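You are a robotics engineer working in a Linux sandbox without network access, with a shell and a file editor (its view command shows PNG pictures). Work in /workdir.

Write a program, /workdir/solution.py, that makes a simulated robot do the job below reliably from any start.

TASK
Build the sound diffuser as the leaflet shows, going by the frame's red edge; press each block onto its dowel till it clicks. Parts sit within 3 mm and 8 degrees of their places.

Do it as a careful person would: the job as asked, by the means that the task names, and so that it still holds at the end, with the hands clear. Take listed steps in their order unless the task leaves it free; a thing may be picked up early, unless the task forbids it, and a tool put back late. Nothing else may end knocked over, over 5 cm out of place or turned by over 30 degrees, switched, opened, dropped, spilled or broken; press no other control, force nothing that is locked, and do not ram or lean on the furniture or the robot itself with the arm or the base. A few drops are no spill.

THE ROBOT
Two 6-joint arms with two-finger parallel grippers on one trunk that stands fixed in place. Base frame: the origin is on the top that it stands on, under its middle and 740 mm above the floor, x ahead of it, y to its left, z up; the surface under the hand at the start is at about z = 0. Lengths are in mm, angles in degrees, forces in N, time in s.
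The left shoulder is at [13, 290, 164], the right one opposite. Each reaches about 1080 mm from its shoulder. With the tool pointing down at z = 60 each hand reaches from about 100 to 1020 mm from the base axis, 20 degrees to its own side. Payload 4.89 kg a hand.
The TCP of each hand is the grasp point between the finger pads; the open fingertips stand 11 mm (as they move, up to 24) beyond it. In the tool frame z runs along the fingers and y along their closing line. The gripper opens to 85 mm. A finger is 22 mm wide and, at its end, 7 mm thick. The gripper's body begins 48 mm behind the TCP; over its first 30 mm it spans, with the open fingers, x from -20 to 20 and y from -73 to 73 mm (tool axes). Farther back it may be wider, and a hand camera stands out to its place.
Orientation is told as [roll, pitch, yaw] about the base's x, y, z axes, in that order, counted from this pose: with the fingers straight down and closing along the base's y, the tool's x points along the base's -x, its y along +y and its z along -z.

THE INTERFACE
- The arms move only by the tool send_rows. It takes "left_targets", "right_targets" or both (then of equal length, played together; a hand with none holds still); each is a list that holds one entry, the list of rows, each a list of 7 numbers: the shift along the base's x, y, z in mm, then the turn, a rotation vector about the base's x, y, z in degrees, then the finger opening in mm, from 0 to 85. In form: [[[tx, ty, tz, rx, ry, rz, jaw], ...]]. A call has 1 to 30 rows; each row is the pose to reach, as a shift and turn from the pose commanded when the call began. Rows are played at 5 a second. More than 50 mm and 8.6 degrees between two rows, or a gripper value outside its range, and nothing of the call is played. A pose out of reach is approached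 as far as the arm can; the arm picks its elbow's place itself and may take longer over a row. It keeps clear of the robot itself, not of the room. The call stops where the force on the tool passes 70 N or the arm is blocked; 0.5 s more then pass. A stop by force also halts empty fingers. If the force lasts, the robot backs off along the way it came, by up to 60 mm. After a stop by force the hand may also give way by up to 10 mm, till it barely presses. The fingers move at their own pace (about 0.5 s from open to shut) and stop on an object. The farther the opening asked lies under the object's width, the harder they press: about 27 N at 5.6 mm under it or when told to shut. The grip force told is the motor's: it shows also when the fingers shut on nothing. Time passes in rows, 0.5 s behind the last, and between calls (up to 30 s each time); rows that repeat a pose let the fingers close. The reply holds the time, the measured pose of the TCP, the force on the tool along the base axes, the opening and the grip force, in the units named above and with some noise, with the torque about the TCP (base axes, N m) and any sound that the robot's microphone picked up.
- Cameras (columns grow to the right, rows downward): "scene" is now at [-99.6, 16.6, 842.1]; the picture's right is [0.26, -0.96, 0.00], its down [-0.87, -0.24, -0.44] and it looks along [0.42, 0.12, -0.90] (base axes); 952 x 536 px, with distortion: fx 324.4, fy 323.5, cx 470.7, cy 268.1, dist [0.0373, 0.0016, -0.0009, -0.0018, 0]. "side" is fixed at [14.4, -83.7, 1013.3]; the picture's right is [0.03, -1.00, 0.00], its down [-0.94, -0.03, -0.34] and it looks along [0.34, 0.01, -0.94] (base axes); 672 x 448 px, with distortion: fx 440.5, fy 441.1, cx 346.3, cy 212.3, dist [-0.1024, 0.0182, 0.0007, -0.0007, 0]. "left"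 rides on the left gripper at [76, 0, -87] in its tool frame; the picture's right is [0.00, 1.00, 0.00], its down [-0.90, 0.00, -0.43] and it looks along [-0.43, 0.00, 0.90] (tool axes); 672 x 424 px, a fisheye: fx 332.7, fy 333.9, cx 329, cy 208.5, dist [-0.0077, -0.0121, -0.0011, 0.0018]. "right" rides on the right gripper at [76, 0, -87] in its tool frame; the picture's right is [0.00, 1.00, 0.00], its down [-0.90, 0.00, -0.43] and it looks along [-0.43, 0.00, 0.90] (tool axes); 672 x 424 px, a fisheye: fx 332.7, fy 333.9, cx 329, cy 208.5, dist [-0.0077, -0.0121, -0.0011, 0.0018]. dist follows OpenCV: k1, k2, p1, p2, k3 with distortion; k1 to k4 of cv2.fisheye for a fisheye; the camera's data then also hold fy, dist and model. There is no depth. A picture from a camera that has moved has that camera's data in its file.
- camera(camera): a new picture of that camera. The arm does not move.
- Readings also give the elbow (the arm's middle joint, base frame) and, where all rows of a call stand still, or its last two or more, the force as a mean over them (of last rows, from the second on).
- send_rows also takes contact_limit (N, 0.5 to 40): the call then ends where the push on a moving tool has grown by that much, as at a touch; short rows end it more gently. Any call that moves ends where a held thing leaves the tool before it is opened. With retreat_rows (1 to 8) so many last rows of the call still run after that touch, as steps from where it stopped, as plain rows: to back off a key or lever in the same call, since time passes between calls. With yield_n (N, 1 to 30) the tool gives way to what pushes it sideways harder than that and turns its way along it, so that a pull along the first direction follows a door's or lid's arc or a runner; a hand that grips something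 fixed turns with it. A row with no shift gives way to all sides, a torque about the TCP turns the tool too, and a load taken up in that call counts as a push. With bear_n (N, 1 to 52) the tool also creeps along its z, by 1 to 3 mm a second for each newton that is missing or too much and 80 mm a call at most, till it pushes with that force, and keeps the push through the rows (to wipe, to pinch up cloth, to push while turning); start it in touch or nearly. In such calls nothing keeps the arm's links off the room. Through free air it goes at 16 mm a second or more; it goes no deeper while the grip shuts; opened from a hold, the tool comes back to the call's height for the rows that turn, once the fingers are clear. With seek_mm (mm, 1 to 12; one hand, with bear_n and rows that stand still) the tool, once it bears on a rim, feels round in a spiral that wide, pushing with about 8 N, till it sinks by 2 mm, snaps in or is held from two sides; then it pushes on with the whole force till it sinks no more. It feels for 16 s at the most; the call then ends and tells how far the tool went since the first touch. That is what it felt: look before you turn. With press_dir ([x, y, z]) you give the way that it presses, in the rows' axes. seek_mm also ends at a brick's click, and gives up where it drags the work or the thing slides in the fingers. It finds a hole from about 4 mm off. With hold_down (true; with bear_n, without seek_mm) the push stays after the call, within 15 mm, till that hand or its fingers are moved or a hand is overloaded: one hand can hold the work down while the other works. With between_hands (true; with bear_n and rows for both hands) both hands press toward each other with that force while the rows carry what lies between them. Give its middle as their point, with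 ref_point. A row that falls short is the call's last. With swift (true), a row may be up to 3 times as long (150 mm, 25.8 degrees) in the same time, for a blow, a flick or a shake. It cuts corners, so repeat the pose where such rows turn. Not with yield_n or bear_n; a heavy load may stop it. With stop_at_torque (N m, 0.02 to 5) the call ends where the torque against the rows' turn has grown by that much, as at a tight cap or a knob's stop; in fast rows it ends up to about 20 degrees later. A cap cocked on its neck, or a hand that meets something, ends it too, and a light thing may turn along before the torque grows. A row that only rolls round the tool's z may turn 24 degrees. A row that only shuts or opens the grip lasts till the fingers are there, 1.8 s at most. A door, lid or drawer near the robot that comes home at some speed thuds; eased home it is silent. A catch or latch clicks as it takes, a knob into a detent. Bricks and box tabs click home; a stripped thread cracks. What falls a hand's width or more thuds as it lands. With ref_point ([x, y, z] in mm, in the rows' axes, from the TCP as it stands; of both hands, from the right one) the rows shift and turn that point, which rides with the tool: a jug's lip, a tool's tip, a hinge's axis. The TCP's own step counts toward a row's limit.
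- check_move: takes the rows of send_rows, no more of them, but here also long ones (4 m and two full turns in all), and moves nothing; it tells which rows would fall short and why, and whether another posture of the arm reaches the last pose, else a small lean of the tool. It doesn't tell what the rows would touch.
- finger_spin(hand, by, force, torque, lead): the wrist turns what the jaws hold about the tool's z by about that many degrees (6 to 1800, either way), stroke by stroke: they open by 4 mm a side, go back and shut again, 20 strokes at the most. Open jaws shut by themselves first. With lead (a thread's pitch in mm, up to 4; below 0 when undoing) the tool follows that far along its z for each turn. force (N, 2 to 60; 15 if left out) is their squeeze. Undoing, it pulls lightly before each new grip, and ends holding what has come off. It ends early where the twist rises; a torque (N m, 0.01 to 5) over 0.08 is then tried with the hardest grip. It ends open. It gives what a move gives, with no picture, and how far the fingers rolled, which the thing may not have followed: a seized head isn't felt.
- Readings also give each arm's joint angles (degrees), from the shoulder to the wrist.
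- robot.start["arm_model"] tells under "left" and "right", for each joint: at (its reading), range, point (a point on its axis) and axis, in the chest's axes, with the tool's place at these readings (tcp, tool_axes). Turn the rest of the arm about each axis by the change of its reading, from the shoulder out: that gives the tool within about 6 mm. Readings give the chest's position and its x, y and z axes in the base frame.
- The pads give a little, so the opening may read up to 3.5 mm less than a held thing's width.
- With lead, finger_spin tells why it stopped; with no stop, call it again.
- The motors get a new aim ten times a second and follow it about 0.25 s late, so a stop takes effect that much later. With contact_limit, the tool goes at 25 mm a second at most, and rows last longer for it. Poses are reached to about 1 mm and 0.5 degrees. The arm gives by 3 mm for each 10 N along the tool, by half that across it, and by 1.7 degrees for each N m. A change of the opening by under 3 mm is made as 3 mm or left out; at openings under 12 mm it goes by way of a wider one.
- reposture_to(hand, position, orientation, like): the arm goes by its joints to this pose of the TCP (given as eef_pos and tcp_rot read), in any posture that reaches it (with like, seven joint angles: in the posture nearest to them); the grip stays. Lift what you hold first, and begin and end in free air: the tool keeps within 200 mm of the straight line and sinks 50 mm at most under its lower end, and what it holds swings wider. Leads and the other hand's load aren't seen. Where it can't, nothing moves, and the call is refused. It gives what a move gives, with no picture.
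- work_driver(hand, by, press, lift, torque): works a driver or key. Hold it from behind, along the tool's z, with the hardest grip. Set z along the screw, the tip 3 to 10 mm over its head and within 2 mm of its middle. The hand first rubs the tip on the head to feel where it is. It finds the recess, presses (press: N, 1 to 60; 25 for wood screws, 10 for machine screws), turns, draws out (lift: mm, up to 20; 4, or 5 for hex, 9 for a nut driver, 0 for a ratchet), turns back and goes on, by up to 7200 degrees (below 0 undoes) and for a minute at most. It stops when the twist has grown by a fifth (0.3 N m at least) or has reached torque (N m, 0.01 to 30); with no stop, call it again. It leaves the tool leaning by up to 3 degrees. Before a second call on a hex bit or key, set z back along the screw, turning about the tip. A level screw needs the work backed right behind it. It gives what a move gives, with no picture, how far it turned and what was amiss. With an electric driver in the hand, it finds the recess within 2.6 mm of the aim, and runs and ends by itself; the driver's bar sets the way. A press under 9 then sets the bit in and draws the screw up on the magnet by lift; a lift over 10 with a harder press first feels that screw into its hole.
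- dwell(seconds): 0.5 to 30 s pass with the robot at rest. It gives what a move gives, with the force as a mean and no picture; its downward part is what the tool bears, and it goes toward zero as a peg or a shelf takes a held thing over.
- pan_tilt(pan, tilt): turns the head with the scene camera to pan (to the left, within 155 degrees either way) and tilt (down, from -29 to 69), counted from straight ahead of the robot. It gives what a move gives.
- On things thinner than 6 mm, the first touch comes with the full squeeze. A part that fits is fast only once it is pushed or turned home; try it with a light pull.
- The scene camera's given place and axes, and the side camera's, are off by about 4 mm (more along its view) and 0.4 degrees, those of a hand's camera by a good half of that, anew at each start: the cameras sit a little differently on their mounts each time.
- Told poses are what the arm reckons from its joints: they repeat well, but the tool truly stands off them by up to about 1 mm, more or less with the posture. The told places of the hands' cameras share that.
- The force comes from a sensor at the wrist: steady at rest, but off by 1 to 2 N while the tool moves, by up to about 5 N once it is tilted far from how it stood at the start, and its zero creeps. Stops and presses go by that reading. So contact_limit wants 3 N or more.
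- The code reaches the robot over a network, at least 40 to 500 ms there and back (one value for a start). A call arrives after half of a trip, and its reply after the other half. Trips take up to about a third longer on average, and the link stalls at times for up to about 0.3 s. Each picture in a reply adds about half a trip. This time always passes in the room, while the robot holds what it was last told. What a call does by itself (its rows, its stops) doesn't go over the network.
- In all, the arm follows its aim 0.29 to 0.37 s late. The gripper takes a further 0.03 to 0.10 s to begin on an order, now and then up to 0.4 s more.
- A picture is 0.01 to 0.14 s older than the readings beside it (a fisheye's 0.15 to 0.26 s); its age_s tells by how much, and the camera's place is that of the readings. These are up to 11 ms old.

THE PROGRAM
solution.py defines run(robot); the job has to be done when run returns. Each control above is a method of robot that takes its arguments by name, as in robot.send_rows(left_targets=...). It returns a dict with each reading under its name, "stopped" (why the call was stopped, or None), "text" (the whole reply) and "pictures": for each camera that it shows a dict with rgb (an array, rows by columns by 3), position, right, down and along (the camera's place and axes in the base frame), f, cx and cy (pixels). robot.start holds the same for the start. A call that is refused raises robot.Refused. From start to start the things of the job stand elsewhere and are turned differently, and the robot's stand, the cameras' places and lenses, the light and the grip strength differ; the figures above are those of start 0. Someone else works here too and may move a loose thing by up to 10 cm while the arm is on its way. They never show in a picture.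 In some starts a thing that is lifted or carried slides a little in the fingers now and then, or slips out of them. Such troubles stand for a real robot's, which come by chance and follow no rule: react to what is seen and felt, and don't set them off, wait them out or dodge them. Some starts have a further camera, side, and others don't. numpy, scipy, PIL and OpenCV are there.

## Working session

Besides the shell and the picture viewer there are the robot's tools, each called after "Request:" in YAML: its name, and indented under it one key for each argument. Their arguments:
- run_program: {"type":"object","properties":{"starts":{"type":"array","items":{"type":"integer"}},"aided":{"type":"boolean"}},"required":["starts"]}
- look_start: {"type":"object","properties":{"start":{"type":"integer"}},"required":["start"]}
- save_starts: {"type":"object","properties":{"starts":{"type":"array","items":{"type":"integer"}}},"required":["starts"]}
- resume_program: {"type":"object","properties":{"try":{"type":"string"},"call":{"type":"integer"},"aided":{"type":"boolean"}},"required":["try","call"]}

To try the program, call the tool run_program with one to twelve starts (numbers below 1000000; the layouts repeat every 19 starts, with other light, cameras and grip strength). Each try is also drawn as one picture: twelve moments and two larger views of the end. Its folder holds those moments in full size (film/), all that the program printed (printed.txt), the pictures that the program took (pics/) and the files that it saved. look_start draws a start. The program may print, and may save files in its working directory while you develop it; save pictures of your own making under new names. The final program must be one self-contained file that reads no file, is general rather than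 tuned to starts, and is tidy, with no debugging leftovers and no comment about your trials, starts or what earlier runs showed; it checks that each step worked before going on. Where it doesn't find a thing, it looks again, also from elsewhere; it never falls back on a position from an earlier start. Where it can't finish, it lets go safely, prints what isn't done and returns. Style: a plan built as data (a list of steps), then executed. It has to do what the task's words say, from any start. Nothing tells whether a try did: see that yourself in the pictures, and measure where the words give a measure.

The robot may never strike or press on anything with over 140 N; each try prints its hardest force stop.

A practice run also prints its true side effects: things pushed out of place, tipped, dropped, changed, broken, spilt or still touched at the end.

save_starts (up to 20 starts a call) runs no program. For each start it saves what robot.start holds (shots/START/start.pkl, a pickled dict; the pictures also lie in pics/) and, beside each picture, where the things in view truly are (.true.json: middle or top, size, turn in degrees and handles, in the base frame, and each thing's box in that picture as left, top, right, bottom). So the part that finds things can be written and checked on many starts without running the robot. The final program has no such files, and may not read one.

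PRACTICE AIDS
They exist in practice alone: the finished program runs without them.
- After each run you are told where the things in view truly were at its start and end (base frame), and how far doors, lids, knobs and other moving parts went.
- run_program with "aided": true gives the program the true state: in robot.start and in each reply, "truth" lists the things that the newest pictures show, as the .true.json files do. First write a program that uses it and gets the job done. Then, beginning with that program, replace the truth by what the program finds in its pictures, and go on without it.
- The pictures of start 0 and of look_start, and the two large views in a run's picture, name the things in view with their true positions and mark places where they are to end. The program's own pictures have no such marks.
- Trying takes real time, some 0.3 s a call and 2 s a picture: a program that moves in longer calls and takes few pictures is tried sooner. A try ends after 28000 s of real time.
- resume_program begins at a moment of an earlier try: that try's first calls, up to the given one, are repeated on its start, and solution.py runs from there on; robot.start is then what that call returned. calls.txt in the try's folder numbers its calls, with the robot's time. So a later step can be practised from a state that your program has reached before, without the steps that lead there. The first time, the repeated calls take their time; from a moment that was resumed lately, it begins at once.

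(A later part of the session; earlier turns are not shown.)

```bash
cd /workdir && cat src/p0_head.py src/p1_geom.py src/p2_arm.py src/p4_hand.py
```

```text
"""Builds the sound diffuser: eight blocks go onto the dowels of a frame, as its leaflet shows.

The hand cameras find the frame, the leaflet and the blocks. A block that does not stand on its
bored end is first stood up on the bare mat. It is then taken by its top, measured in the hand,
set onto its dowel and pressed till it clicks. Lengths are in mm, forces in N, and angles in
degrees. A pose is a 4 x 4 matrix in the base frame.
"""
import copy
import itertools
from collections import namedtuple
from dataclasses import dataclass, field

import cv2
import numpy as np
from scipy import ndimage
from scipy.spatial.transform import Rotation

# The leaflet's steps. A place is (row, column) as seen from the red edge: rows count away from
# that edge and columns to the left, both from the middle of the frame.
Step = namedtuple("Step", "colour place")
PLAN = [Step("cream", (1, 0)), Step("cream", (-1, 1)),
        Step("orange", (0, 1)), Step("orange", (-1, -1)),
        Step("teal", (1, -1)), Step("teal", (-1, 0)),
        Step("brown", (1, 1)), Step("brown", (0, 0))]


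class Mishap(Exception):
    """Something did not go as planned."""

# ---------------------------------------------------------------- geometry

X, Y, Z = np.eye(3)
TOOL_DOWN = np.diag([-1.0, 1.0, -1.0, 1.0])
RANDOM = np.random.default_rng(0)


def shift(x=0.0, y=0.0, z=0.0):
    pose = np.eye(4)
    pose[:3, 3] = x, y, z
    return pose


def turn(axis, angle=1.0):
    """Rotation by the rotation vector axis * angle."""
    pose = np.eye(4)
    pose[:3, :3] = cv2.Rodrigues(np.radians(np.asarray(axis, float) * angle))[0]
    return pose


def inverse(pose):
    return np.linalg.inv(pose)


def apply(pose, points):
    return np.asarray(points) @ pose[:3, :3].T + pose[:3, 3]


def apply_each(poses, points):
    """The points (m, 3) or (n, m, 3) under each of n poses."""
    return points @ poses[:, :3, :3].transpose(0, 2, 1) + poses[:, None, :3, 3]


def unit(vectors):
    return vectors / (np.linalg.norm(vectors, axis=-1, keepdims=True) + 1e-12)


def nudged(pose, step):
    """The pose shifted by step[:3] and turned about its own origin by step[3:], in base axes."""
    moved = turn(step[3:]) @ pose
    moved[:3, 3] = pose[:3, 3] + step[:3]
    return moved


def step_between(start, end):
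    """The step for which nudged(start, step) is end."""
    spin = Rotation.from_matrix(end[:3, :3] @ start[:3, :3].T).as_rotvec(degrees=True)
    return np.concatenate([end[:3, 3] - start[:3, 3], spin])


def distance(start, end):
    """Shift and turn between two poses."""
    step = step_between(start, end)
    return np.linalg.norm(step[:3]), np.linalg.norm(step[3:])


def raised(pose, height):
    return shift(z=height) @ pose


def search(pose, spread, merit):
    """Random search round a pose: scatters poses ever more narrowly round those of most merit."""
    best = pose[None]
    for scale in (1.0, 0.5, 0.25, 0.12):
        steps = RANDOM.normal(size=(1200, 6)) * spread * scale
        poses = best[RANDOM.integers(len(best), size=len(steps))]
        poses[:, :3, :3] = Rotation.from_rotvec(steps[:, 3:], degrees=True).as_matrix() @ poses[:, :3, :3]
        poses[:, :3, 3] += steps[:, :3]
        poses = np.concatenate([best, poses])
        best = poses[np.argsort(-merit(poses))[:30]]
    return best[0]


def line(start, end, pace=15.0):
    """Poses along the straight way from start (left out) to end."""
    step = step_between(start, end)
    count = int(max(np.linalg.norm(step[:3]) / pace, np.linalg.norm(step[3:]) / 4.0)) + 1
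    return [nudged(start, step * k / count) for k in range(1, count + 1)]


def span(xs, ys, zs):
    """A box, as (pose, half sizes), from its ranges along the three axes."""
    ranges = np.array([xs, ys, zs], float)
    return shift(*ranges.mean(1)), np.abs(ranges[:, 1] - ranges[:, 0]) / 2


def stacked(boxes):
    return np.array([box[0] for box in boxes]), np.array([box[1] for box in boxes])


def point_gaps(points, boxes):
    """Distance of each point (..., 3) from each box: (..., boxes)."""
    poses, halves = boxes
    local = np.einsum("...bi,bij->...bj", points[..., None, :] - poses[:, :3, 3], poses[:, :3, :3])
    return np.linalg.norm(np.maximum(np.abs(local) - halves, 0), axis=-1)


def box_gaps(poses, halves, boxes, reach=30.0):
    """Gap of each box in poses (..., 4, 4) from each of boxes, told up to reach: (..., boxes)."""
    halves = np.broadcast_to(halves, poses.shape[:-2] + (3,))
    rough = point_gaps(poses[..., :3, 3], boxes) - np.linalg.norm(halves, axis=-1)[..., None]
    gaps = np.full(rough.shape, reach)
    near = np.nonzero(rough < reach)
    first, size_a = poses[near[:-1]], halves[near[:-1]]
    second, size_b = boxes[0][near[-1]], boxes[1][near[-1]]
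    rot = np.einsum("nki,nkj->nij", first[:, :3, :3], second[:, :3, :3])
    off = np.einsum("nki,nk->ni", first[:, :3, :3], second[:, :3, 3] - first[:, :3, 3])
    mag = np.abs(rot)
    by_a = np.abs(off) - size_a - np.einsum("nij,nj->ni", mag, size_b)
    by_b = np.abs(np.einsum("nij,ni->nj", rot, off)) - size_b - np.einsum("nij,ni->nj", mag, size_a)
    i, j = [1, 2, 0], [2, 0, 1]
    by_edges = (np.abs(off[:, j, None] * rot[:, i] - off[:, i, None] * rot[:, j])
                - size_a[:, i, None] * mag[:, j] - size_a[:, j, None] * mag[:, i]
                - size_b[:, None, i] * mag[:, :, j] - size_b[:, None, j] * mag[:, :, i])
    sine = np.sqrt(np.maximum(1 - rot ** 2, 1e-4))
    by_edges = np.where(sine > 0.05, by_edges / sine, -np.inf).reshape(-1, 9)
    gaps[near] = np.minimum(np.concatenate([by_a, by_b, by_edges], 1).max(1), reach)
    return gaps


def hidden(eye, points, boxes):
    """Whether one of the boxes lies between the eye and each point."""
    if not boxes:
        return np.zeros(len(points), bool)
    poses, halves = stacked(boxes)
    origin = np.einsum("bi,bij->bj", eye - poses[:, :3, 3], poses[:, :3, :3])
    way = np.einsum("ni,bij->nbj", points - eye, poses[:, :3, :3]) + 1e-9
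    low, high = (-halves - origin) / way, (halves - origin) / way
    enter, leave = np.minimum(low, high).max(-1), np.maximum(low, high).min(-1)
    return ((enter < leave) & (enter < 1) & (leave > 0)).any(-1)


# ---------------------------------------------------------------- the robot's body

UPPER_ARM, FOREARM, WRIST_OFFSET, WRIST_LINK, TOOL_LENGTH = 425.0, 392.2, 134.0, 100.0, 242.0
JOINT_RANGE = np.array([[-100, 160], [-85, 100], [12, 160], [-60, 265], [18, 162], [-170, 170]])
PARKED = np.array([70.0, -22.0, 62.0, 40.0, 90.0, 0.0])
HEAD_POST = [span((-130, 75), (-55, 55), (0, 125)), span((-170, 20), (-30, 30), (125, 900))]


def fingertip(opening):
    """How far the fingertips stand beyond the TCP at this opening."""
    return np.sqrt(57.5 ** 2 - (opening / 2 - 5.7) ** 2) - 33.0


def hand_boxes(opening):
    """Fingers (the first six boxes), body, wrist, camera and cable plug, in the tool frame."""
    half, tip = opening / 2, fingertip(opening)
    boxes = []
    for side in (1, -1):
        boxes += [span((-11, 11), (side * half, side * (half + 7.5)), (tip - 38, tip)),
                  span((-11, 11), (side * half, side * (half + 14)), (tip - 44, tip - 6)),
                  span((-17, 17), (side * (half - 2), side * (half + 34)), (-60, tip - 41))]
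    width = max(half + 34, 70)
    return boxes + [span((-20, 20), (-width, width), (-100, -48)),
                    span((-39, 39), (-39, 39), (-200, -96)),
                    span((38, 101), (-17, 17), (-128, -80)),
                    span((-55, -30), (-18, 18), (-124, -80))]


class Arm:
    """Kinematics of one arm, elbow up. The left arm is the mirror image of the right one."""

    def __init__(self, name, start):
        self.name = name
        self.mirror = np.diag([1.0, 1.0 if name == "right" else -1.0, 1.0, 1.0])
        shoulder = np.add(start["arm_model"][name]["point"][0], start["chest position"])
        self.shoulder = apply(self.mirror, shoulder)

    def links(self, joints):
        """Side direction, elbow, wrist point, wrist direction and tool axes of the unmirrored arm."""
        base, lift, elbow, pitch, roll, spin = np.radians(joints).T[..., None]
        ahead, side = np.cos(base) * X + np.sin(base) * Y, np.cos(base) * Y - np.sin(base) * X

        def along(angle):
            return np.sin(angle) * ahead + np.cos(angle) * Z

        bend = self.shoulder + UPPER_ARM * along(lift)
        wrist = bend + FOREARM * along(lift + elbow)
        link = along(lift + elbow - pitch + np.pi / 2)
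        tool_z = np.sin(roll) * along(lift + elbow - pitch + np.pi) + np.cos(roll) * side
        tool_x = -np.cos(spin) * link - np.sin(spin) * np.cross(tool_z, link)
        return side, bend, wrist, link, np.stack([tool_x, np.cross(tool_z, tool_x), tool_z], -1)

    def poses(self, joints):
        """Tool poses (n, 4, 4) for joint angles (n, 6)."""
        side, _, wrist, link, axes = self.links(joints)
        poses = np.tile(np.eye(4), (len(axes), 1, 1))
        poses[:, :3, :3] = axes
        poses[:, :3, 3] = wrist + WRIST_OFFSET * side + WRIST_LINK * link + TOOL_LENGTH * axes[..., 2]
        return self.mirror @ poses @ self.mirror

    def solve(self, poses):
        """Joint angles (n, 6) for tool poses (n, 4, 4), and whether each is within easy reach."""
        poses = self.mirror @ np.asarray(poses) @ self.mirror
        tool_x, tool_z = poses[:, :3, 0], poses[:, :3, 2]
        centre = poses[:, :3, 3] - TOOL_LENGTH * tool_z - self.shoulder
        radius = np.maximum(np.hypot(centre[:, 0], centre[:, 1]), WRIST_OFFSET)
        base = np.arctan2(centre[:, 1], centre[:, 0]) - np.arcsin(WRIST_OFFSET / radius)
        ahead = np.outer(np.cos(base), X) + np.outer(np.sin(base), Y)
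        roll = np.arccos(np.clip((tool_z * np.cross(Z, ahead)).sum(1), -1, 1))
        lean = np.arctan2((tool_z * ahead).sum(1), tool_z[:, 2]) % (2 * np.pi) - np.pi / 2
        link = np.sin(lean)[:, None] * ahead + np.outer(np.cos(lean), Z)
        wrist = centre - WRIST_LINK * link
        out, up = (wrist * ahead).sum(1), wrist[:, 2]
        cosine = (out ** 2 + up ** 2 - UPPER_ARM ** 2 - FOREARM ** 2) / (2 * UPPER_ARM * FOREARM)
        elbow = np.arccos(np.clip(cosine, -1, 1))
        lift = np.arctan2(out, up) - np.arctan2(FOREARM * np.sin(elbow), UPPER_ARM + FOREARM * np.cos(elbow))
        spin = np.arctan2(-(tool_x * np.cross(tool_z, link)).sum(1), -(tool_x * link).sum(1))
        joints = np.degrees(np.stack([base, lift, elbow, lift + elbow - lean + np.pi / 2, roll, spin], 1))
        within = ((joints > JOINT_RANGE[:, 0]) & (joints < JOINT_RANGE[:, 1])).all(1)
        return joints, within & (radius > WRIST_OFFSET + 45)

    def balls(self, joints):
        """Balls (n, balls, 3) and their radii that cover the arm: its root, forearm and wrist."""
        side, bend, wrist, link, axes = self.links(joints)
        shoulder = np.broadcast_to(self.shoulder, side.shape)
        knee = wrist + WRIST_OFFSET * side
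        head = knee + WRIST_LINK * link

        def chain(*rods):
            centres = [start + (end - start) * k for start, end, _, count in rods
                       for k in np.linspace(0, 1, count)]
            radii = [radius for _, _, radius, count in rods for _ in range(count)]
            return np.stack(centres, 1) * np.diag(self.mirror)[:3], np.array(radii, float)

        return (chain((shoulder - 130 * Z, shoulder + 15 * Z, 72, 4),
                      (shoulder + 75 * side, shoulder + 155 * side, 68, 3),
                      (shoulder + 138 * side, bend + 138 * side, 55, 9)),
                chain((bend + 155 * side, bend, 66, 4), (bend + 7 * side, wrist + 7 * side, 48, 9)),
                chain((wrist - 15 * side, knee, 50, 4), (knee - 20 * link, head, 50, 3),
                      (head - 20 * axes[..., 2], head + 60 * axes[..., 2], 50, 3)))



# ---------------------------------------------------------------- moving a hand

OPEN, GRIP = 85.0, 30.0


def paced(start, path, speed):
    """Picks the poses of a dense path that make rows of at most speed mm, easing in and out."""
    path = [start] + list(path)
    steps = np.array([distance(a, b) for a, b in zip(path, path[1:])])
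    along = np.concatenate([[0], np.cumsum(np.maximum(steps[:, 0] / speed, steps[:, 1] / 7.0) + 1e-6)])
    weights = np.array([0.5] + [1.0] * max(int(np.ceil(along[-1] - 1.3)), 0) + [0.55, 0.25])
    poses = []
    for mark in np.cumsum(weights) / weights.sum() * along[-1]:
        k = min(np.searchsorted(along, mark), len(path) - 1)
        part = (mark - along[k - 1]) / (along[k] - along[k - 1])
        poses.append(nudged(path[k - 1], step_between(path[k - 1], path[k]) * part))
    return poses


class Hand:
    """One arm with its gripper and camera.

    aim is the pose that it was last told. It holds the block held, whose pose from the tool is in_hand.
    """

    def __init__(self, robot, name):
        self.robot, self.name = robot, name
        self.arm, self.camera = Arm(name, robot.start), Camera()
        self.reply = robot.start
        self.aim, self.opening = self.pose, OPEN
        self.lens = inverse(self.pose) @ told_pose(robot.start["pictures"][name])
        self.parking = self.arm.poses(PARKED[None])[0]
        self.held = self.in_hand = None
        self.clicked = False

    @property
    def pose(self):
        pose = shift(*self.reply[f"{self.name}_eef_pos"])
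        pose[:3, :3] = Rotation.from_euler("xyz", self.reply[f"{self.name}_tcp_rot"], degrees=True).as_matrix()
        return pose @ TOOL_DOWN

    @property
    def joints(self):
        return np.delete(self.reply[f"{self.name}_joint angles"], 2)

    @property
    def gap(self):
        return self.reply[f"{self.name}_finger_gap"]

    @property
    def parked(self):
        return distance(self.aim, self.parking)[0] < 20

    @property
    def gripping(self):
        return abs(self.gap - WIDTH) < 3.5

    def balls(self):
        """Balls that cover the whole arm and the gripper as they stand, and their radii."""
        chains = [(centres[0], radii) for centres, radii in self.arm.balls(self.joints[None])]
        chains.append((apply(self.pose, [[0, 0, -20], [35, 0, -105]]), np.array([80.0, 80.0])))
        return [np.concatenate(part) for part in zip(*chains)]

    def send(self, poses, **options):
        """Plays the poses as rows. Tells whether they ran to their end."""
        while poses:
            count = 1
            while count < min(len(poses), 30) and distance(self.aim, poses[count])[1] < 150:
                count += 1
            rows = [[*map(float, step_between(self.aim, pose)), float(self.opening)] for pose in poses[:count]]
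            self.reply = self.robot.send_rows(**{f"{self.name}_targets": [rows]}, **options)
            self.clicked |= any(word in row for row in self.reply["text"].splitlines()
                                if row.startswith("heard") for word in ("snap", "click"))
            if self.reply["stopped"]:
                self.aim = self.pose
                return False
            self.aim, poses = poses[count - 1], poses[count:]
        return True

    def follow(self, path, speed=45.0):
        """Follows a path through free air to its end."""
        for _ in range(3):
            if not self.send(paced(self.aim, path, speed) + path[-1:]):
                raise Mishap(f"the {self.name} hand was {self.reply['stopped']}")
            off, askew = distance(self.pose, path[-1])
            if off < 1.5 and askew < 1.0:
                return
            self.aim, path = self.pose, path[-1:]
            if off > 25 or askew > 8:
                break
        raise Mishap(f"the {self.name} hand fell short of its goal")

    def straight(self, goal, speed=25.0):
        self.follow(line(self.aim, goal), speed)

    def feel(self, goal, limit, pace=5.0):
        """Goes slowly toward the goal. Tells whether it was stopped on the way."""
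        return not self.send(line(self.aim, goal, pace), contact_limit=limit)

    def align(self, point, goal, tolerance=0.2):
        """Trims the pose till a point that rides with the tool stands over its place for the goal."""
        for _ in range(4):
            step = step_between(self.pose @ point, goal @ point)
            if np.linalg.norm(step[:2]) < tolerance and np.linalg.norm(step[3:]) < 0.6:
                return
            self.send([nudged(self.aim @ point, step * [1, 1, 1, 0.5, 0.5, 0.5]) @ inverse(point)] * 2)

    def press(self, force):
        """Pushes along the fingers with this force."""
        self.send([self.aim] * 8, bear_n=force)
        self.aim = self.pose

    def set_jaw(self, opening):
        self.opening = opening
        self.send([self.aim] * 2)
```

```bash
cd /workdir && cat src/p7_work.py src/p6_plan.py
```

```text
# ---------------------------------------------------------------- the work

# Tool poses for a survey, as (x, y, z, yaw) of the left hand; the right hand's are mirrored about y = 50.
NEAR_TOUR = [(300, 285, 300, 90), (280, 285, 330, 0), (300, 285, 300, -90),
             (300, 50, 250, -90), (300, 50, 300, 0), (300, 50, 250, 90)]
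WIDE_TOUR = [(240, 150, 330, 30), (420, 480, 380, 90), (520, 430, 380, 0), (400, 330, 380, -60),
             (330, 110, 340, 150), (260, 20, 320, -140)]
DITHER = [(0, 0), (0, 0), (0.9, 0), (0, 0.9), (-0.9, 0), (0, -0.9), (1.5, 1.5), (-1.5, 1.5), (-1.5, -1.5), (1.5, -1.5)]
MOVES_PER_STEP = 16


class Builder:
    """Carries out the steps. Whatever goes amiss raises Mishap, and recover then looks at everything anew."""

    def __init__(self, robot):
        self.robot = robot
        self.hands = [Hand(robot, "right"), Hand(robot, "left")]
        self.scene = Scene()
        self.planner = Planner(self.scene, self.hands)
        self.calibrated = False

    # ---- going and looking

    def travel(self, hand, goal):
        """Takes the hand to the goal, the other hand parked. Tells whether there was a clear way."""
        other = next(other for other in self.hands if other is not hand)
        start = hand.aim
        path = self.planner.route(hand, start, goal, WIDTH if hand.held else hand.opening, hand.held, hand.in_hand)
        if path is None:
            return False
        self.park(other)
        hand.follow(path, 35.0 if hand.held else 45.0)
        return True

    def park(self, hand):
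        if not hand.parked:
            path = self.planner.route(hand, hand.aim, hand.parking, hand.opening)
            if path is None:
                raise Mishap(f"the {hand.name} hand has no clear way back")
            hand.follow(path)

    def rise(self, hand, level):
        """Lifts the hand straight up to the level, or as far as it reaches."""
        path = line(hand.aim, raised(hand.aim, max(level - hand.aim[2, 3], 0)))
        hand.follow([hand.aim] + [pose for pose, reached in zip(path, hand.arm.solve(path)[1]) if reached], 30.0)

    def picture(self, hand):
        view = View(self.robot.camera(camera=hand.name)["pictures"][hand.name], hand.camera)
        other = next(other for other in self.hands if other is not hand)
        (root, root_radii), (balls, radii) = hand.arm.balls(hand.joints[None])[0], other.balls()
        fingers = [(hand.pose @ pose, half) for pose, half in hand_boxes(min(hand.gap, OPEN))[:7]]
        view.blank(fingers, np.vstack([root[0], balls]), np.concatenate([root_radii, radii]))
        return view

    def look(self, hand):
        """A new picture, in which the held block is measured and the other things are checked."""
        view, block = self.picture(hand), hand.held
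        if block:
            block.pose = hand.pose @ hand.in_hand
            if not hand.gripping or measure_in_hand(block, view, hand.pose) < 0.4:
                raise Mishap(f"the {block.name} is not in the hand as it should be")
            hand.in_hand = inverse(hand.pose) @ block.pose
        for thing in self.scene.things():
            if self.scene.certain and thing is not block and has_moved(thing, view, self.scene.things()):
                raise Mishap(f"the {thing.name} has moved")
        return view

    def refit(self, thing, view, slack):
        fit([thing], [view], (10, 6, 3, 2, 2), self.scene.things(), slack=slack)
        if sharpness(thing, [view], self.scene.things(), 2.0) < 0.5:
            raise Mishap(f"the {thing.name} is not where it was")

    def survey(self):
        """Looks over the table till all things are found: with one hand, with both, and from elsewhere."""
        self.scene.certain = False
        for tour in (NEAR_TOUR, NEAR_TOUR + WIDE_TOUR, WIDE_TOUR + NEAR_TOUR):
            views = []
            for hand in sorted(self.hands, key=lambda hand: (hand.parked, hand.name)):
                side = 1 if hand.name == "left" else -1
                for x, y, z, yaw in tour:
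                    if self.travel(hand, shift(x, 50 + side * (y - 50), z) @ turn(Z, side * yaw) @ TOOL_DOWN):
                        views.append(self.picture(hand))
            self.scene.update(views, [] if self.calibrated else [hand.camera for hand in self.hands])
            if self.scene.certain:
                self.calibrated = True
                return
        raise Mishap("not found: " + ", ".join(thing.name for thing in self.scene.missing()))

    def inspect(self, block):
        """Looks closely at an end of the block, to learn which end is bored."""
        seen_from = []
        for hand, pose in self.planner.viewpoints(block):
            eye = (pose @ hand.lens)[:3, 3]
            if any(np.linalg.norm(eye - earlier) < 110 for earlier in seen_from) or not self.travel(hand, pose):
                continue
            view = self.look(hand)
            self.refit(block, view, [3] * 6)
            read_bore(block, view, self.scene.things())
            seen_from.append(eye)
            if block.bore_known or len(seen_from) == 3:
                return

    # ---- handling a block

    def take(self, block, pick):
        """Grips the block and lifts it. Tells whether it did; it does not if a close look changes the plan."""
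        hand = pick.hand
        hand.opening = pick.opening
        if not self.travel(hand, block.pose @ pick.grasp @ shift(z=-BACK_OFF)):
            raise Mishap(f"there is no clear way to the {block.name}")
        view, planned = self.look(hand), block.pose
        self.refit(block, view, [4] * 6)
        choose_axis(block, [view], self.scene.things())
        read_bore(block, view, self.scene.things())
        off, askew = distance(planned, block.pose)
        if off > 4 or askew > 6:
            return False
        goal = block.pose @ pick.grasp
        hand.straight(goal @ shift(z=-BACK_OFF))
        block.handled += 1
        if hand.feel(goal, 6.0):
            self.withdraw(hand)
            raise Mishap(f"the fingers met something on the way to the {block.name}")
        hand.set_jaw(GRIP)
        if not hand.gripping:
            hand.set_jaw(pick.opening)
            self.withdraw(hand)
            raise Mishap(f"the fingers did not close on the {block.name}")
        hand.held, hand.in_hand = block, inverse(hand.pose) @ block.pose
        hand.straight(raised(hand.aim, 35), 15.0)
        self.look(hand)
        return True

    def withdraw(self, hand):
        hand.straight(hand.aim @ shift(z=-BACK_OFF))

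    def let_go(self, hand, opening):
        hand.held.pose = hand.pose @ hand.in_hand
        hand.held = hand.in_hand = None
        hand.set_jaw(opening)

    def set_down(self, hand):
        """Leaves the held block on the bare mat: upright if the hand can, or else lying."""
        block = hand.held
        spots = self.scene.spots(block)
        rests = (rest for upright in (True, False)
                 for rest in itertools.islice(self.planner.rests(hand, block, hand.in_hand, spots, upright), 25))
        rest = next((rest for rest in rests if self.travel(hand, raised(rest, 30) @ inverse(hand.in_hand))), None)
        if rest is None:
            raise Mishap(f"there is no room to set down the {block.name}")
        self.look(hand)
        hand.straight(raised(rest, 10) @ inverse(hand.in_hand))
        touched = hand.feel(raised(rest, -8) @ inverse(hand.in_hand), 4.0, 2.0)
        if not (touched and hand.gripping and abs((hand.pose @ hand.in_hand - rest)[2, 3]) < 6):
            raise Mishap(f"the {block.name} did not come to rest on the mat")
        self.let_go(hand, 70.0)
        self.withdraw(hand)

    def lower(self, hand, seat, dither):
        """Lowers the held block past its neighbours and onto its dowel. Tells whether it went all the way."""
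        block, frame = hand.held, self.scene.frame
        foot = hand.in_hand @ shift(z=-block.height / 2)
        tops = {FLOOR_TOP + rider.height for rider in frame.riders
                if np.abs(rider.seat - seat)[:2, 3].max() < 1.5 * PITCH}

        def pose_at(height, level):
            aside = shift(*dither, height - FLOOR_TOP) @ self.planner.leeway(block, seat, level)
            return frame.pose @ aside @ seat @ inverse(hand.in_hand)

        for level in sorted(tops | {DOWEL_TOP}, reverse=True):
            if level > (hand.pose @ foot)[2, 3] + 3:
                continue
            if hand.feel(pose_at(level + 4, level), 6.0):
                return False
            hand.align(foot, pose_at(level + 4, level))
            if hand.feel(raised(hand.aim, -9), 5.0, 1.5):
                return False
        hand.feel(raised(hand.aim, FLOOR_TOP - 4 - (hand.pose @ foot)[2, 3]), 8.0, 2.5)
        return hand.gripping and (hand.pose @ foot)[2, 3] < FLOOR_TOP + 6

    def mount(self, hand, place):
        """Sets the held block onto the dowel at this place, lets go and presses it home."""
        block, frame = hand.held, self.scene.frame
        above = max([DOWEL_TOP] + [FLOOR_TOP + rider.height for rider in frame.riders]) + 22 - FLOOR_TOP
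        seat = next((seat for seat in self.planner.seats(hand, block, hand.in_hand, place)
                     if self.travel(hand, raised(frame.pose @ seat, above) @ inverse(hand.in_hand))), None)
        if seat is None:
            raise Mishap(f"the {block.name} cannot be brought over its dowel")
        for dither in DITHER:
            self.refit(frame, self.look(hand), [5, 5, 1.0, 0.1, 0.1, 3])
            if self.lower(hand, seat, dither):
                break
            hand.straight(raised(hand.aim, 7), 5.0)
        else:
            block.bore_known = False
            raise Mishap(f"the {block.name} does not go onto its dowel")
        self.let_go(hand, RELEASE)
        block.seat = seat
        frame.riders.append(block)
        frame.move(frame.pose)
        hand.straight(raised(hand.aim, OVERLAP + 22))
        self.press_home(hand, block)

    def press_home(self, hand, block):
        """Presses on the block's top with the shut fingers, ever harder till it clicks."""
        top = block.pose @ shift(z=block.height / 2 + fingertip(0.0)) @ QUARTERS @ TOOL_DOWN
        top = min(top, key=lambda pose: distance(pose, hand.aim)[1])
        if not hand.clicked:
            hand.set_jaw(0.0)
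            hand.straight(raised(top, 10))
            hand.feel(raised(top, -8), 8.0, 2.5)
        for force in (25.0, 38.0, 52.0, 52.0):
            if not hand.clicked:
                hand.press(force)
        block.clicked, hand.clicked = hand.clicked, False
        hand.opening = OPEN
        hand.straight(raised(top, 60))

    # ---- choosing what to do

    def mounting_pick(self, block, place):
        """A way to take the upright block from which the same hand can set it onto its dowel."""
        picks = self.planner.picks(block, top_grasps(block)) if block.upright else []
        return next((pick for pick in picks if self.can_get_to(block, pick)
                     and len(self.planner.seats(pick.hand, block, inverse(pick.grasp), place))), None)

    def moving_pick(self, block, upright):
        """A way to take the block from which the same hand can leave it on the bare mat, upright or lying."""
        grasps = side_grasps(block, range(-165, 181, 15))
        pick_slant = np.degrees(np.arccos(np.clip(-(block.pose @ grasps)[:, 2, 2], -1, 1)))
        lean = -grasps[:, 2, 2] if upright else np.hypot(grasps[:, 0, 2], grasps[:, 1, 2])
        rest_slant = np.degrees(np.arccos(np.clip(lean, -1, 1)))
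        backed = np.linalg.norm(grasps[:, :2, 3], axis=1) / np.maximum(np.linalg.norm(grasps[:, :2, 2], axis=1), 0.1)
        costs = (pick_slant ** 2 + rest_slant ** 2) / 1500 + np.abs(grasps[:, 2, 3]) / 25 + backed / 12
        spots, usable = self.scene.spots(block), rest_slant < 91
        return next((pick for pick in self.planner.picks(block, grasps[usable], costs[usable])[:80]
                     if next(self.planner.rests(pick.hand, block, inverse(pick.grasp), spots, upright), None) is not None
                     and self.can_get_to(block, pick)), None)

    def can_get_to(self, block, pick):
        goal = block.pose @ pick.grasp @ shift(z=-BACK_OFF)
        return self.planner.route(pick.hand, pick.hand.aim, goal, pick.opening) is not None

    def move_aside(self, block):
        """Moves the block to the bare mat, upright if that can be done. Tells whether there was a way."""
        if not (block.bore_known or block.upright):
            self.inspect(block)
        pick = self.moving_pick(block, upright=True) or self.moving_pick(block, upright=False)
        if pick and self.take(block, pick):
            self.set_down(pick.hand)
        return pick is not None

    def advance(self, step):
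        """Makes one move toward the step: mounts a block, stands one up, or clears the way to one."""
        blocks = sorted((block for block in self.scene.loose() if block.colour == step.colour),
                        key=lambda block: (block.handled // 4, not block.upright))
        for block in blocks:
            pick = self.mounting_pick(block, step.place)
            if pick:
                if self.take(block, pick):
                    self.mount(pick.hand, step.place)
                return
            if self.move_aside(block):
                return
        neighbours = [other for other in self.scene.loose() if other not in blocks]
        neighbours.sort(key=lambda other: distance(other.pose, blocks[0].pose)[0])
        if not any(self.move_aside(other) for other in neighbours[:3]):
            raise Mishap(f"no {step.colour} block can be reached")

    def recover(self):
        """Gets the hands empty and clear, and finds all things anew."""
        self.scene.certain = False
        for hand in self.hands:
            if hand.held and not hand.gripping:
                self.let_go(hand, RELEASE)
            self.rise(hand, SAFE_LEVEL if self.calibrated else 400.0)
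            if hand.held:
                self.set_down(hand)
            hand.opening = OPEN
        self.survey()

    def filled(self, place):
        return any(np.allclose(rider.seat[:2, 3], np.multiply(place, PITCH)) for rider in self.scene.frame.riders)

    def carry_out(self, step):
        """Tells whether the step got done."""
        self.planner.whim = 0.0
        for _ in range(MOVES_PER_STEP):
            try:
                if not self.scene.certain:
                    self.recover()
                if self.filled(step.place):
                    return True
                self.advance(step)
            except (Mishap, self.robot.Refused) as mishap:
                print(f"{step.colour} at {step.place}: {mishap}")
                self.scene.certain = False
                self.planner.whim += 0.15
        return False


def run(robot):
    builder = Builder(robot)
    steps = list(PLAN)
    while steps and builder.carry_out(steps[0]):
        steps.pop(0)
    for hand in builder.hands:
        builder.park(hand)
    print("Not done:", steps)

# ---------------------------------------------------------------- planning moves

OVERLAP = 19.0
BACK_OFF = 70.0
RELEASE = 58.0
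SAFE_LEVEL = 310.0
QUARTERS = np.array([turn(Z, angle) for angle in range(0, 360, 90)])
BOARDS = span((-900, 900), (-900, 900), (-100, BOARD_TOP))
UNSEEN_LEAFLET = span((420, 900), (-900, 900), (0, 275))

Pick = namedtuple("Pick", "hand grasp opening")


def top_grasps(block):
    """Tool poses, from the block, that take it squarely by its top."""
    return QUARTERS @ shift(z=block.height / 2 + fingertip(WIDTH) - OVERLAP) @ TOOL_DOWN


def side_grasps(block, slants, backs=(8, 15, 22)):
    """Tool poses, from the block, with the fingers on two long faces and slanted from its axis."""
    reach = block.height / 2 - 18
    grasps = np.array([quarter @ shift(z=along) @ turn(Y, slant) @ TOOL_DOWN @ shift(z=-back)
                       for quarter, slant, back, along in itertools.product(
                           QUARTERS, slants, backs, np.linspace(-reach, reach, 2 * int(reach / 15) + 1))])
    return grasps[box_gaps(inverse(grasps), block.half, stacked(hand_boxes(WIDTH)[6:])).min(1) > 4]


def seat_of(block, place):
    """The pose of a block on the dowel at this place, from the frame."""
    return shift(*np.multiply(place, PITCH), FLOOR_TOP + block.height / 2)


class Planner:
    """Chooses poses and ways that the arms reach without touching anything. Only one arm works at a time."""

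    def __init__(self, scene, hands):
        self.scene, self.hands = scene, hands
        self.whim = 0.0

    def cheapest(self, costs):
        """Indices of the finite costs, least first. After mishaps whim shuffles them a little."""
        order = np.argsort(costs + self.whim * RANDOM.normal(size=len(costs)))
        return order[np.isfinite(costs[order])]

    def clearance(self, hand, poses, opening, but=None, in_hand=None):
        """The least gap from everything except but, which rides in the hand if in_hand is given.

        It is told up to 30 mm, and is minus infinity for a pose out of reach.
        """
        gaps = np.full(len(poses), -np.inf)
        joints, reached = hand.arm.solve(poses)
        if not reached.any():
            return gaps
        poses, (root, forearm, wrist) = poses[reached], hand.arm.balls(joints[reached])
        unseen = [UNSEEN_LEAFLET] * (self.scene.leaflet.pose is None)
        things = stacked(self.scene.boxes(but) + HEAD_POST + unseen + [BOARDS])
        parts = stacked(hand_boxes(opening) + ([] if in_hand is None else [(in_hand, but.half)]))
        other = next(other for other in self.hands if other is not hand)
        idle = [(np.broadcast_to(centres, (len(poses), *centres.shape[1:])), radii)
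                for centres, radii in other.arm.balls(PARKED[None])]
        least = [box_gaps(poses[:, None] @ parts[0], parts[1], things)]
        for centres, radii in ((root[0][:, 4:], root[1][4:]), forearm, wrist):
            least.append(point_gaps(centres, things) - radii[:, None] - 4)
        for centres, radii in (root, forearm, idle[0]):
            least.append(point_gaps(apply_each(inverse(poses), centres), parts) - radii[:, None] - 4)
        for (centres, radii), (others, sizes) in ((wrist, root), *itertools.product((forearm, wrist), idle)):
            least.append(np.linalg.norm(centres[:, :, None] - others[:, None], axis=-1) - radii[:, None] - sizes - 4)
        gaps[reached] = np.min([part.min((1, 2)) for part in least], 0)
        return gaps

    def least_clearance(self, hand, poses, moves, opening, but=None, least=3.0):
        """As clearance, for each pose under all the moves (lift, back off); minus infinity if below least."""
        gaps = np.full(len(poses), np.inf)
        for lift, back in moves:
            left = gaps >= least
            moved = raised(poses[left], lift) @ shift(z=-back)
            gaps[left] = np.minimum(gaps[left], self.clearance(hand, moved, opening, but))
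        return np.where(gaps >= least, gaps, -np.inf)

    def route(self, hand, start, goal, opening, block=None, in_hand=None):
        """The lowest clear way that goes up, across by the joints, and down; None if there is none."""

        def gaps(path):
            return self.clearance(hand, np.array(path), opening, block, in_hand)

        first, last = np.minimum(gaps([start, goal]) - 2, 18)
        lowest = min(start[2, 3], goal[2, 3]) if self.scene.certain else SAFE_LEVEL
        for level in np.arange(lowest, 520, 25):
            ends = [raised(pose, max(level - pose[2, 3], 0)) for pose in (start, goal)]
            joints, reached = hand.arm.solve(ends)
            if not reached[1] or not np.isfinite(last):
                continue
            across = list(hand.arm.poses(np.linspace(*joints, int(np.ptp(joints, axis=0).max() / 2.5) + 2)))
            up, down = line(start, ends[0]), line(ends[1], goal)
            path = up + across[1:] + down
            away = np.linalg.norm(np.array(path)[:, None, :3, 3] - [start[:3, 3], goal[:3, 3]], axis=-1)
            if (gaps(path) >= np.minimum((0.15 * away + [first, last]).min(1), 18)).all():
                return path
        return None

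    def effort(self, hand, poses):
        """A cost for the way from where the hand is to each pose."""
        turns = np.abs(hand.arm.solve(poses)[0] - hand.joints)
        return turns @ [1, 1, 1, 0.5, 0.5, 0.3] / 150

    def picks(self, block, grasps, costs=0.0):
        """The ways to take the block by one of the grasps, best first."""
        poses = block.pose @ grasps
        usable = (poses[:, 2, 2] < -0.3) & (np.abs(poses[:, 2, 1]) < 0.75)
        costs = (costs + 3 * np.abs(poses[:, 2, 1]))[usable]
        grasps, poses = grasps[usable], poses[usable]
        options, totals = [], []
        for hand in self.hands:
            shut = self.least_clearance(hand, poses, [(0, 0), (20, 0), (50, 0), (90, 0)], WIDTH, block)
            approach = [(0, back) for back in np.linspace(0, BACK_OFF, 5)] + [(40, BACK_OFF)]
            for opening, narrowness in ((76.0, 0.0), (63.0, 0.6), (55.0, 1.6)):
                left = np.isfinite(shut)
                gaps = np.minimum(shut[left], self.least_clearance(hand, poses[left], approach, opening, block))
                options += [Pick(hand, grasp, opening) for grasp in grasps[left]]
                totals += [costs[left] + narrowness - 0.3 * np.minimum(gaps, 12) + self.effort(hand, poses[left])]
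        return [options[index] for index in self.cheapest(np.concatenate(totals))]

    def seats(self, hand, block, in_hand, place):
        """The turns of the block on its dowel, as poses from the frame, that the hand can make; best first."""
        frame = self.scene.frame.pose
        seats = seat_of(block, place) @ QUARTERS
        poses = frame @ seats @ inverse(in_hand)
        gaps = np.minimum(self.least_clearance(hand, poses, [(0, 0), (60, 0), (140, 0)], RELEASE, block, 1.0),
                          self.least_clearance(hand, raised(poses, 15), [(0, 0)], 0.0, block, 1.0))
        over_frame = poses[:, :2, 0] @ apply(frame, [0, 0, 0])[:2] - (poses[:, :2, 0] * poses[:, :2, 3]).sum(1)
        return seats[self.cheapest(0.3 * self.effort(hand, poses) - 0.2 * np.minimum(gaps, 8) - over_frame / PITCH)]

    def rests(self, hand, block, in_hand, spots, upright):
        """Poses on the spots, upright or lying, where the hand can leave the block and take it again; best first."""
        if upright:
            postures, again = [shift(z=block.height / 2)], top_grasps(block)
        else:
            postures = shift(z=WIDTH / 2) @ turn(Y, 90) @ QUARTERS
            again = QUARTERS @ np.array([turn(Y, 45), turn(Y, -45)])[:, None] @ TOOL_DOWN @ shift(z=-22)
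        rests = [turn(Z, yaw) @ posture for posture in postures for yaw in range(0, 360, 20)
                 if (posture @ inverse(in_hand))[2, 2] < 0.05 and abs((posture @ inverse(in_hand))[2, 1]) < 0.3]
        rests = np.array([shift(*spot) @ rest for spot in spots for rest in rests]).reshape(-1, 4, 4)
        poses = rests @ inverse(in_hand)
        joints, reached = hand.arm.solve(poses)
        start = hand.arm.solve([block.pose @ inverse(in_hand)])[0]
        costs = (np.abs(joints - start) @ [1, 1, 1, 0.5, 0.5, 0.3] / 150 + np.abs(joints[:, 4] - 90) / 100
                 + np.linalg.norm(rests[:, :2, 3] - block.pose[:2, 3], axis=1) / 150)
        order = self.cheapest(np.where(reached, costs, np.inf))
        leaving = [(4, back) for back in np.linspace(0, BACK_OFF, 4)] + [(50, 0), (50, BACK_OFF)]
        for batch in np.array_split(order, len(order) // 40 + 1):
            for index in batch[self.least_clearance(hand, poses[batch], leaving, 70.0, block) > 3]:
                retaken = rests[index] @ again.reshape(-1, 4, 4)
                if self.least_clearance(hand, retaken, [(5, 0), (5, BACK_OFF)], 76.0, block).max() > 5:
                    yield rests[index]

    def viewpoints(self, block):
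        """(hand, tool pose) from which the camera sees an end of the block closely, best first."""
        screens = bodies(self.scene.things(), block) + HEAD_POST
        options, totals = [], []
        turns = np.array([turn(Z, yaw) @ turn(Y, tilt) @ TOOL_DOWN for yaw in range(0, 360, 30) for tilt in (0, 25, -25)])
        for end, swing, rise, reach in itertools.product((1, -1), (0, -25, 25), (0.7, 1.3), (175, 230)):
            face = apply(block.pose, np.array([[0, 0, 0], [1, 1, 0], [1, -1, 0], [-1, 1, 0], [-1, -1, 0]]) * 18
                         + end * block.height / 2 * Z)
            normal = end * block.pose[:3, 2]
            way = unit(apply(turn(Z, swing), normal) + rise * Z)
            eye = face[0] + reach * way
            if way @ normal < 0.55 or way[2] < 0.3 or hidden(eye, face, screens).any():
                continue
            for hand in self.hands:
                sideways, down, along = (-way @ (turns @ hand.lens)[:, :3, :3]).T
                poses = turns[(np.abs(sideways) < 0.6 * along) & (np.abs(down + 0.12 * along) < 0.25 * along)].copy()
                poses[:, :3, 3] = eye - poses[:, :3, :3] @ hand.lens[:3, 3]
                roomy = self.clearance(hand, poses, hand.opening) > 20
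                options += [(hand, pose) for pose in poses[roomy]]
                totals += [reach / 100 - 4 * way @ normal + self.effort(hand, poses[roomy])]
        return [options[index] for index in self.cheapest(np.concatenate([[]] + totals))]

    def leeway(self, block, seat, level):
        """The small shift from the seat that best clears the neighbours whose tops reach this level."""
        taller = [(rider.seat, rider.half + 200 * Z) for rider in self.scene.frame.riders
                  if FLOOR_TOP + rider.height > level - 1]
        if level <= DOWEL_TOP or not taller:
            return np.eye(4)
        shifts = np.array([shift(x, y) for x, y in itertools.product(np.linspace(-2, 2, 9), repeat=2)])
        gaps = box_gaps(shifts @ seat, block.half, stacked(taller), 3.0)
        return shifts[np.argmin(np.exp(-2 * gaps).sum(1) + 0.004 * np.linalg.norm(shifts[:, :2, 3], axis=1))]
```

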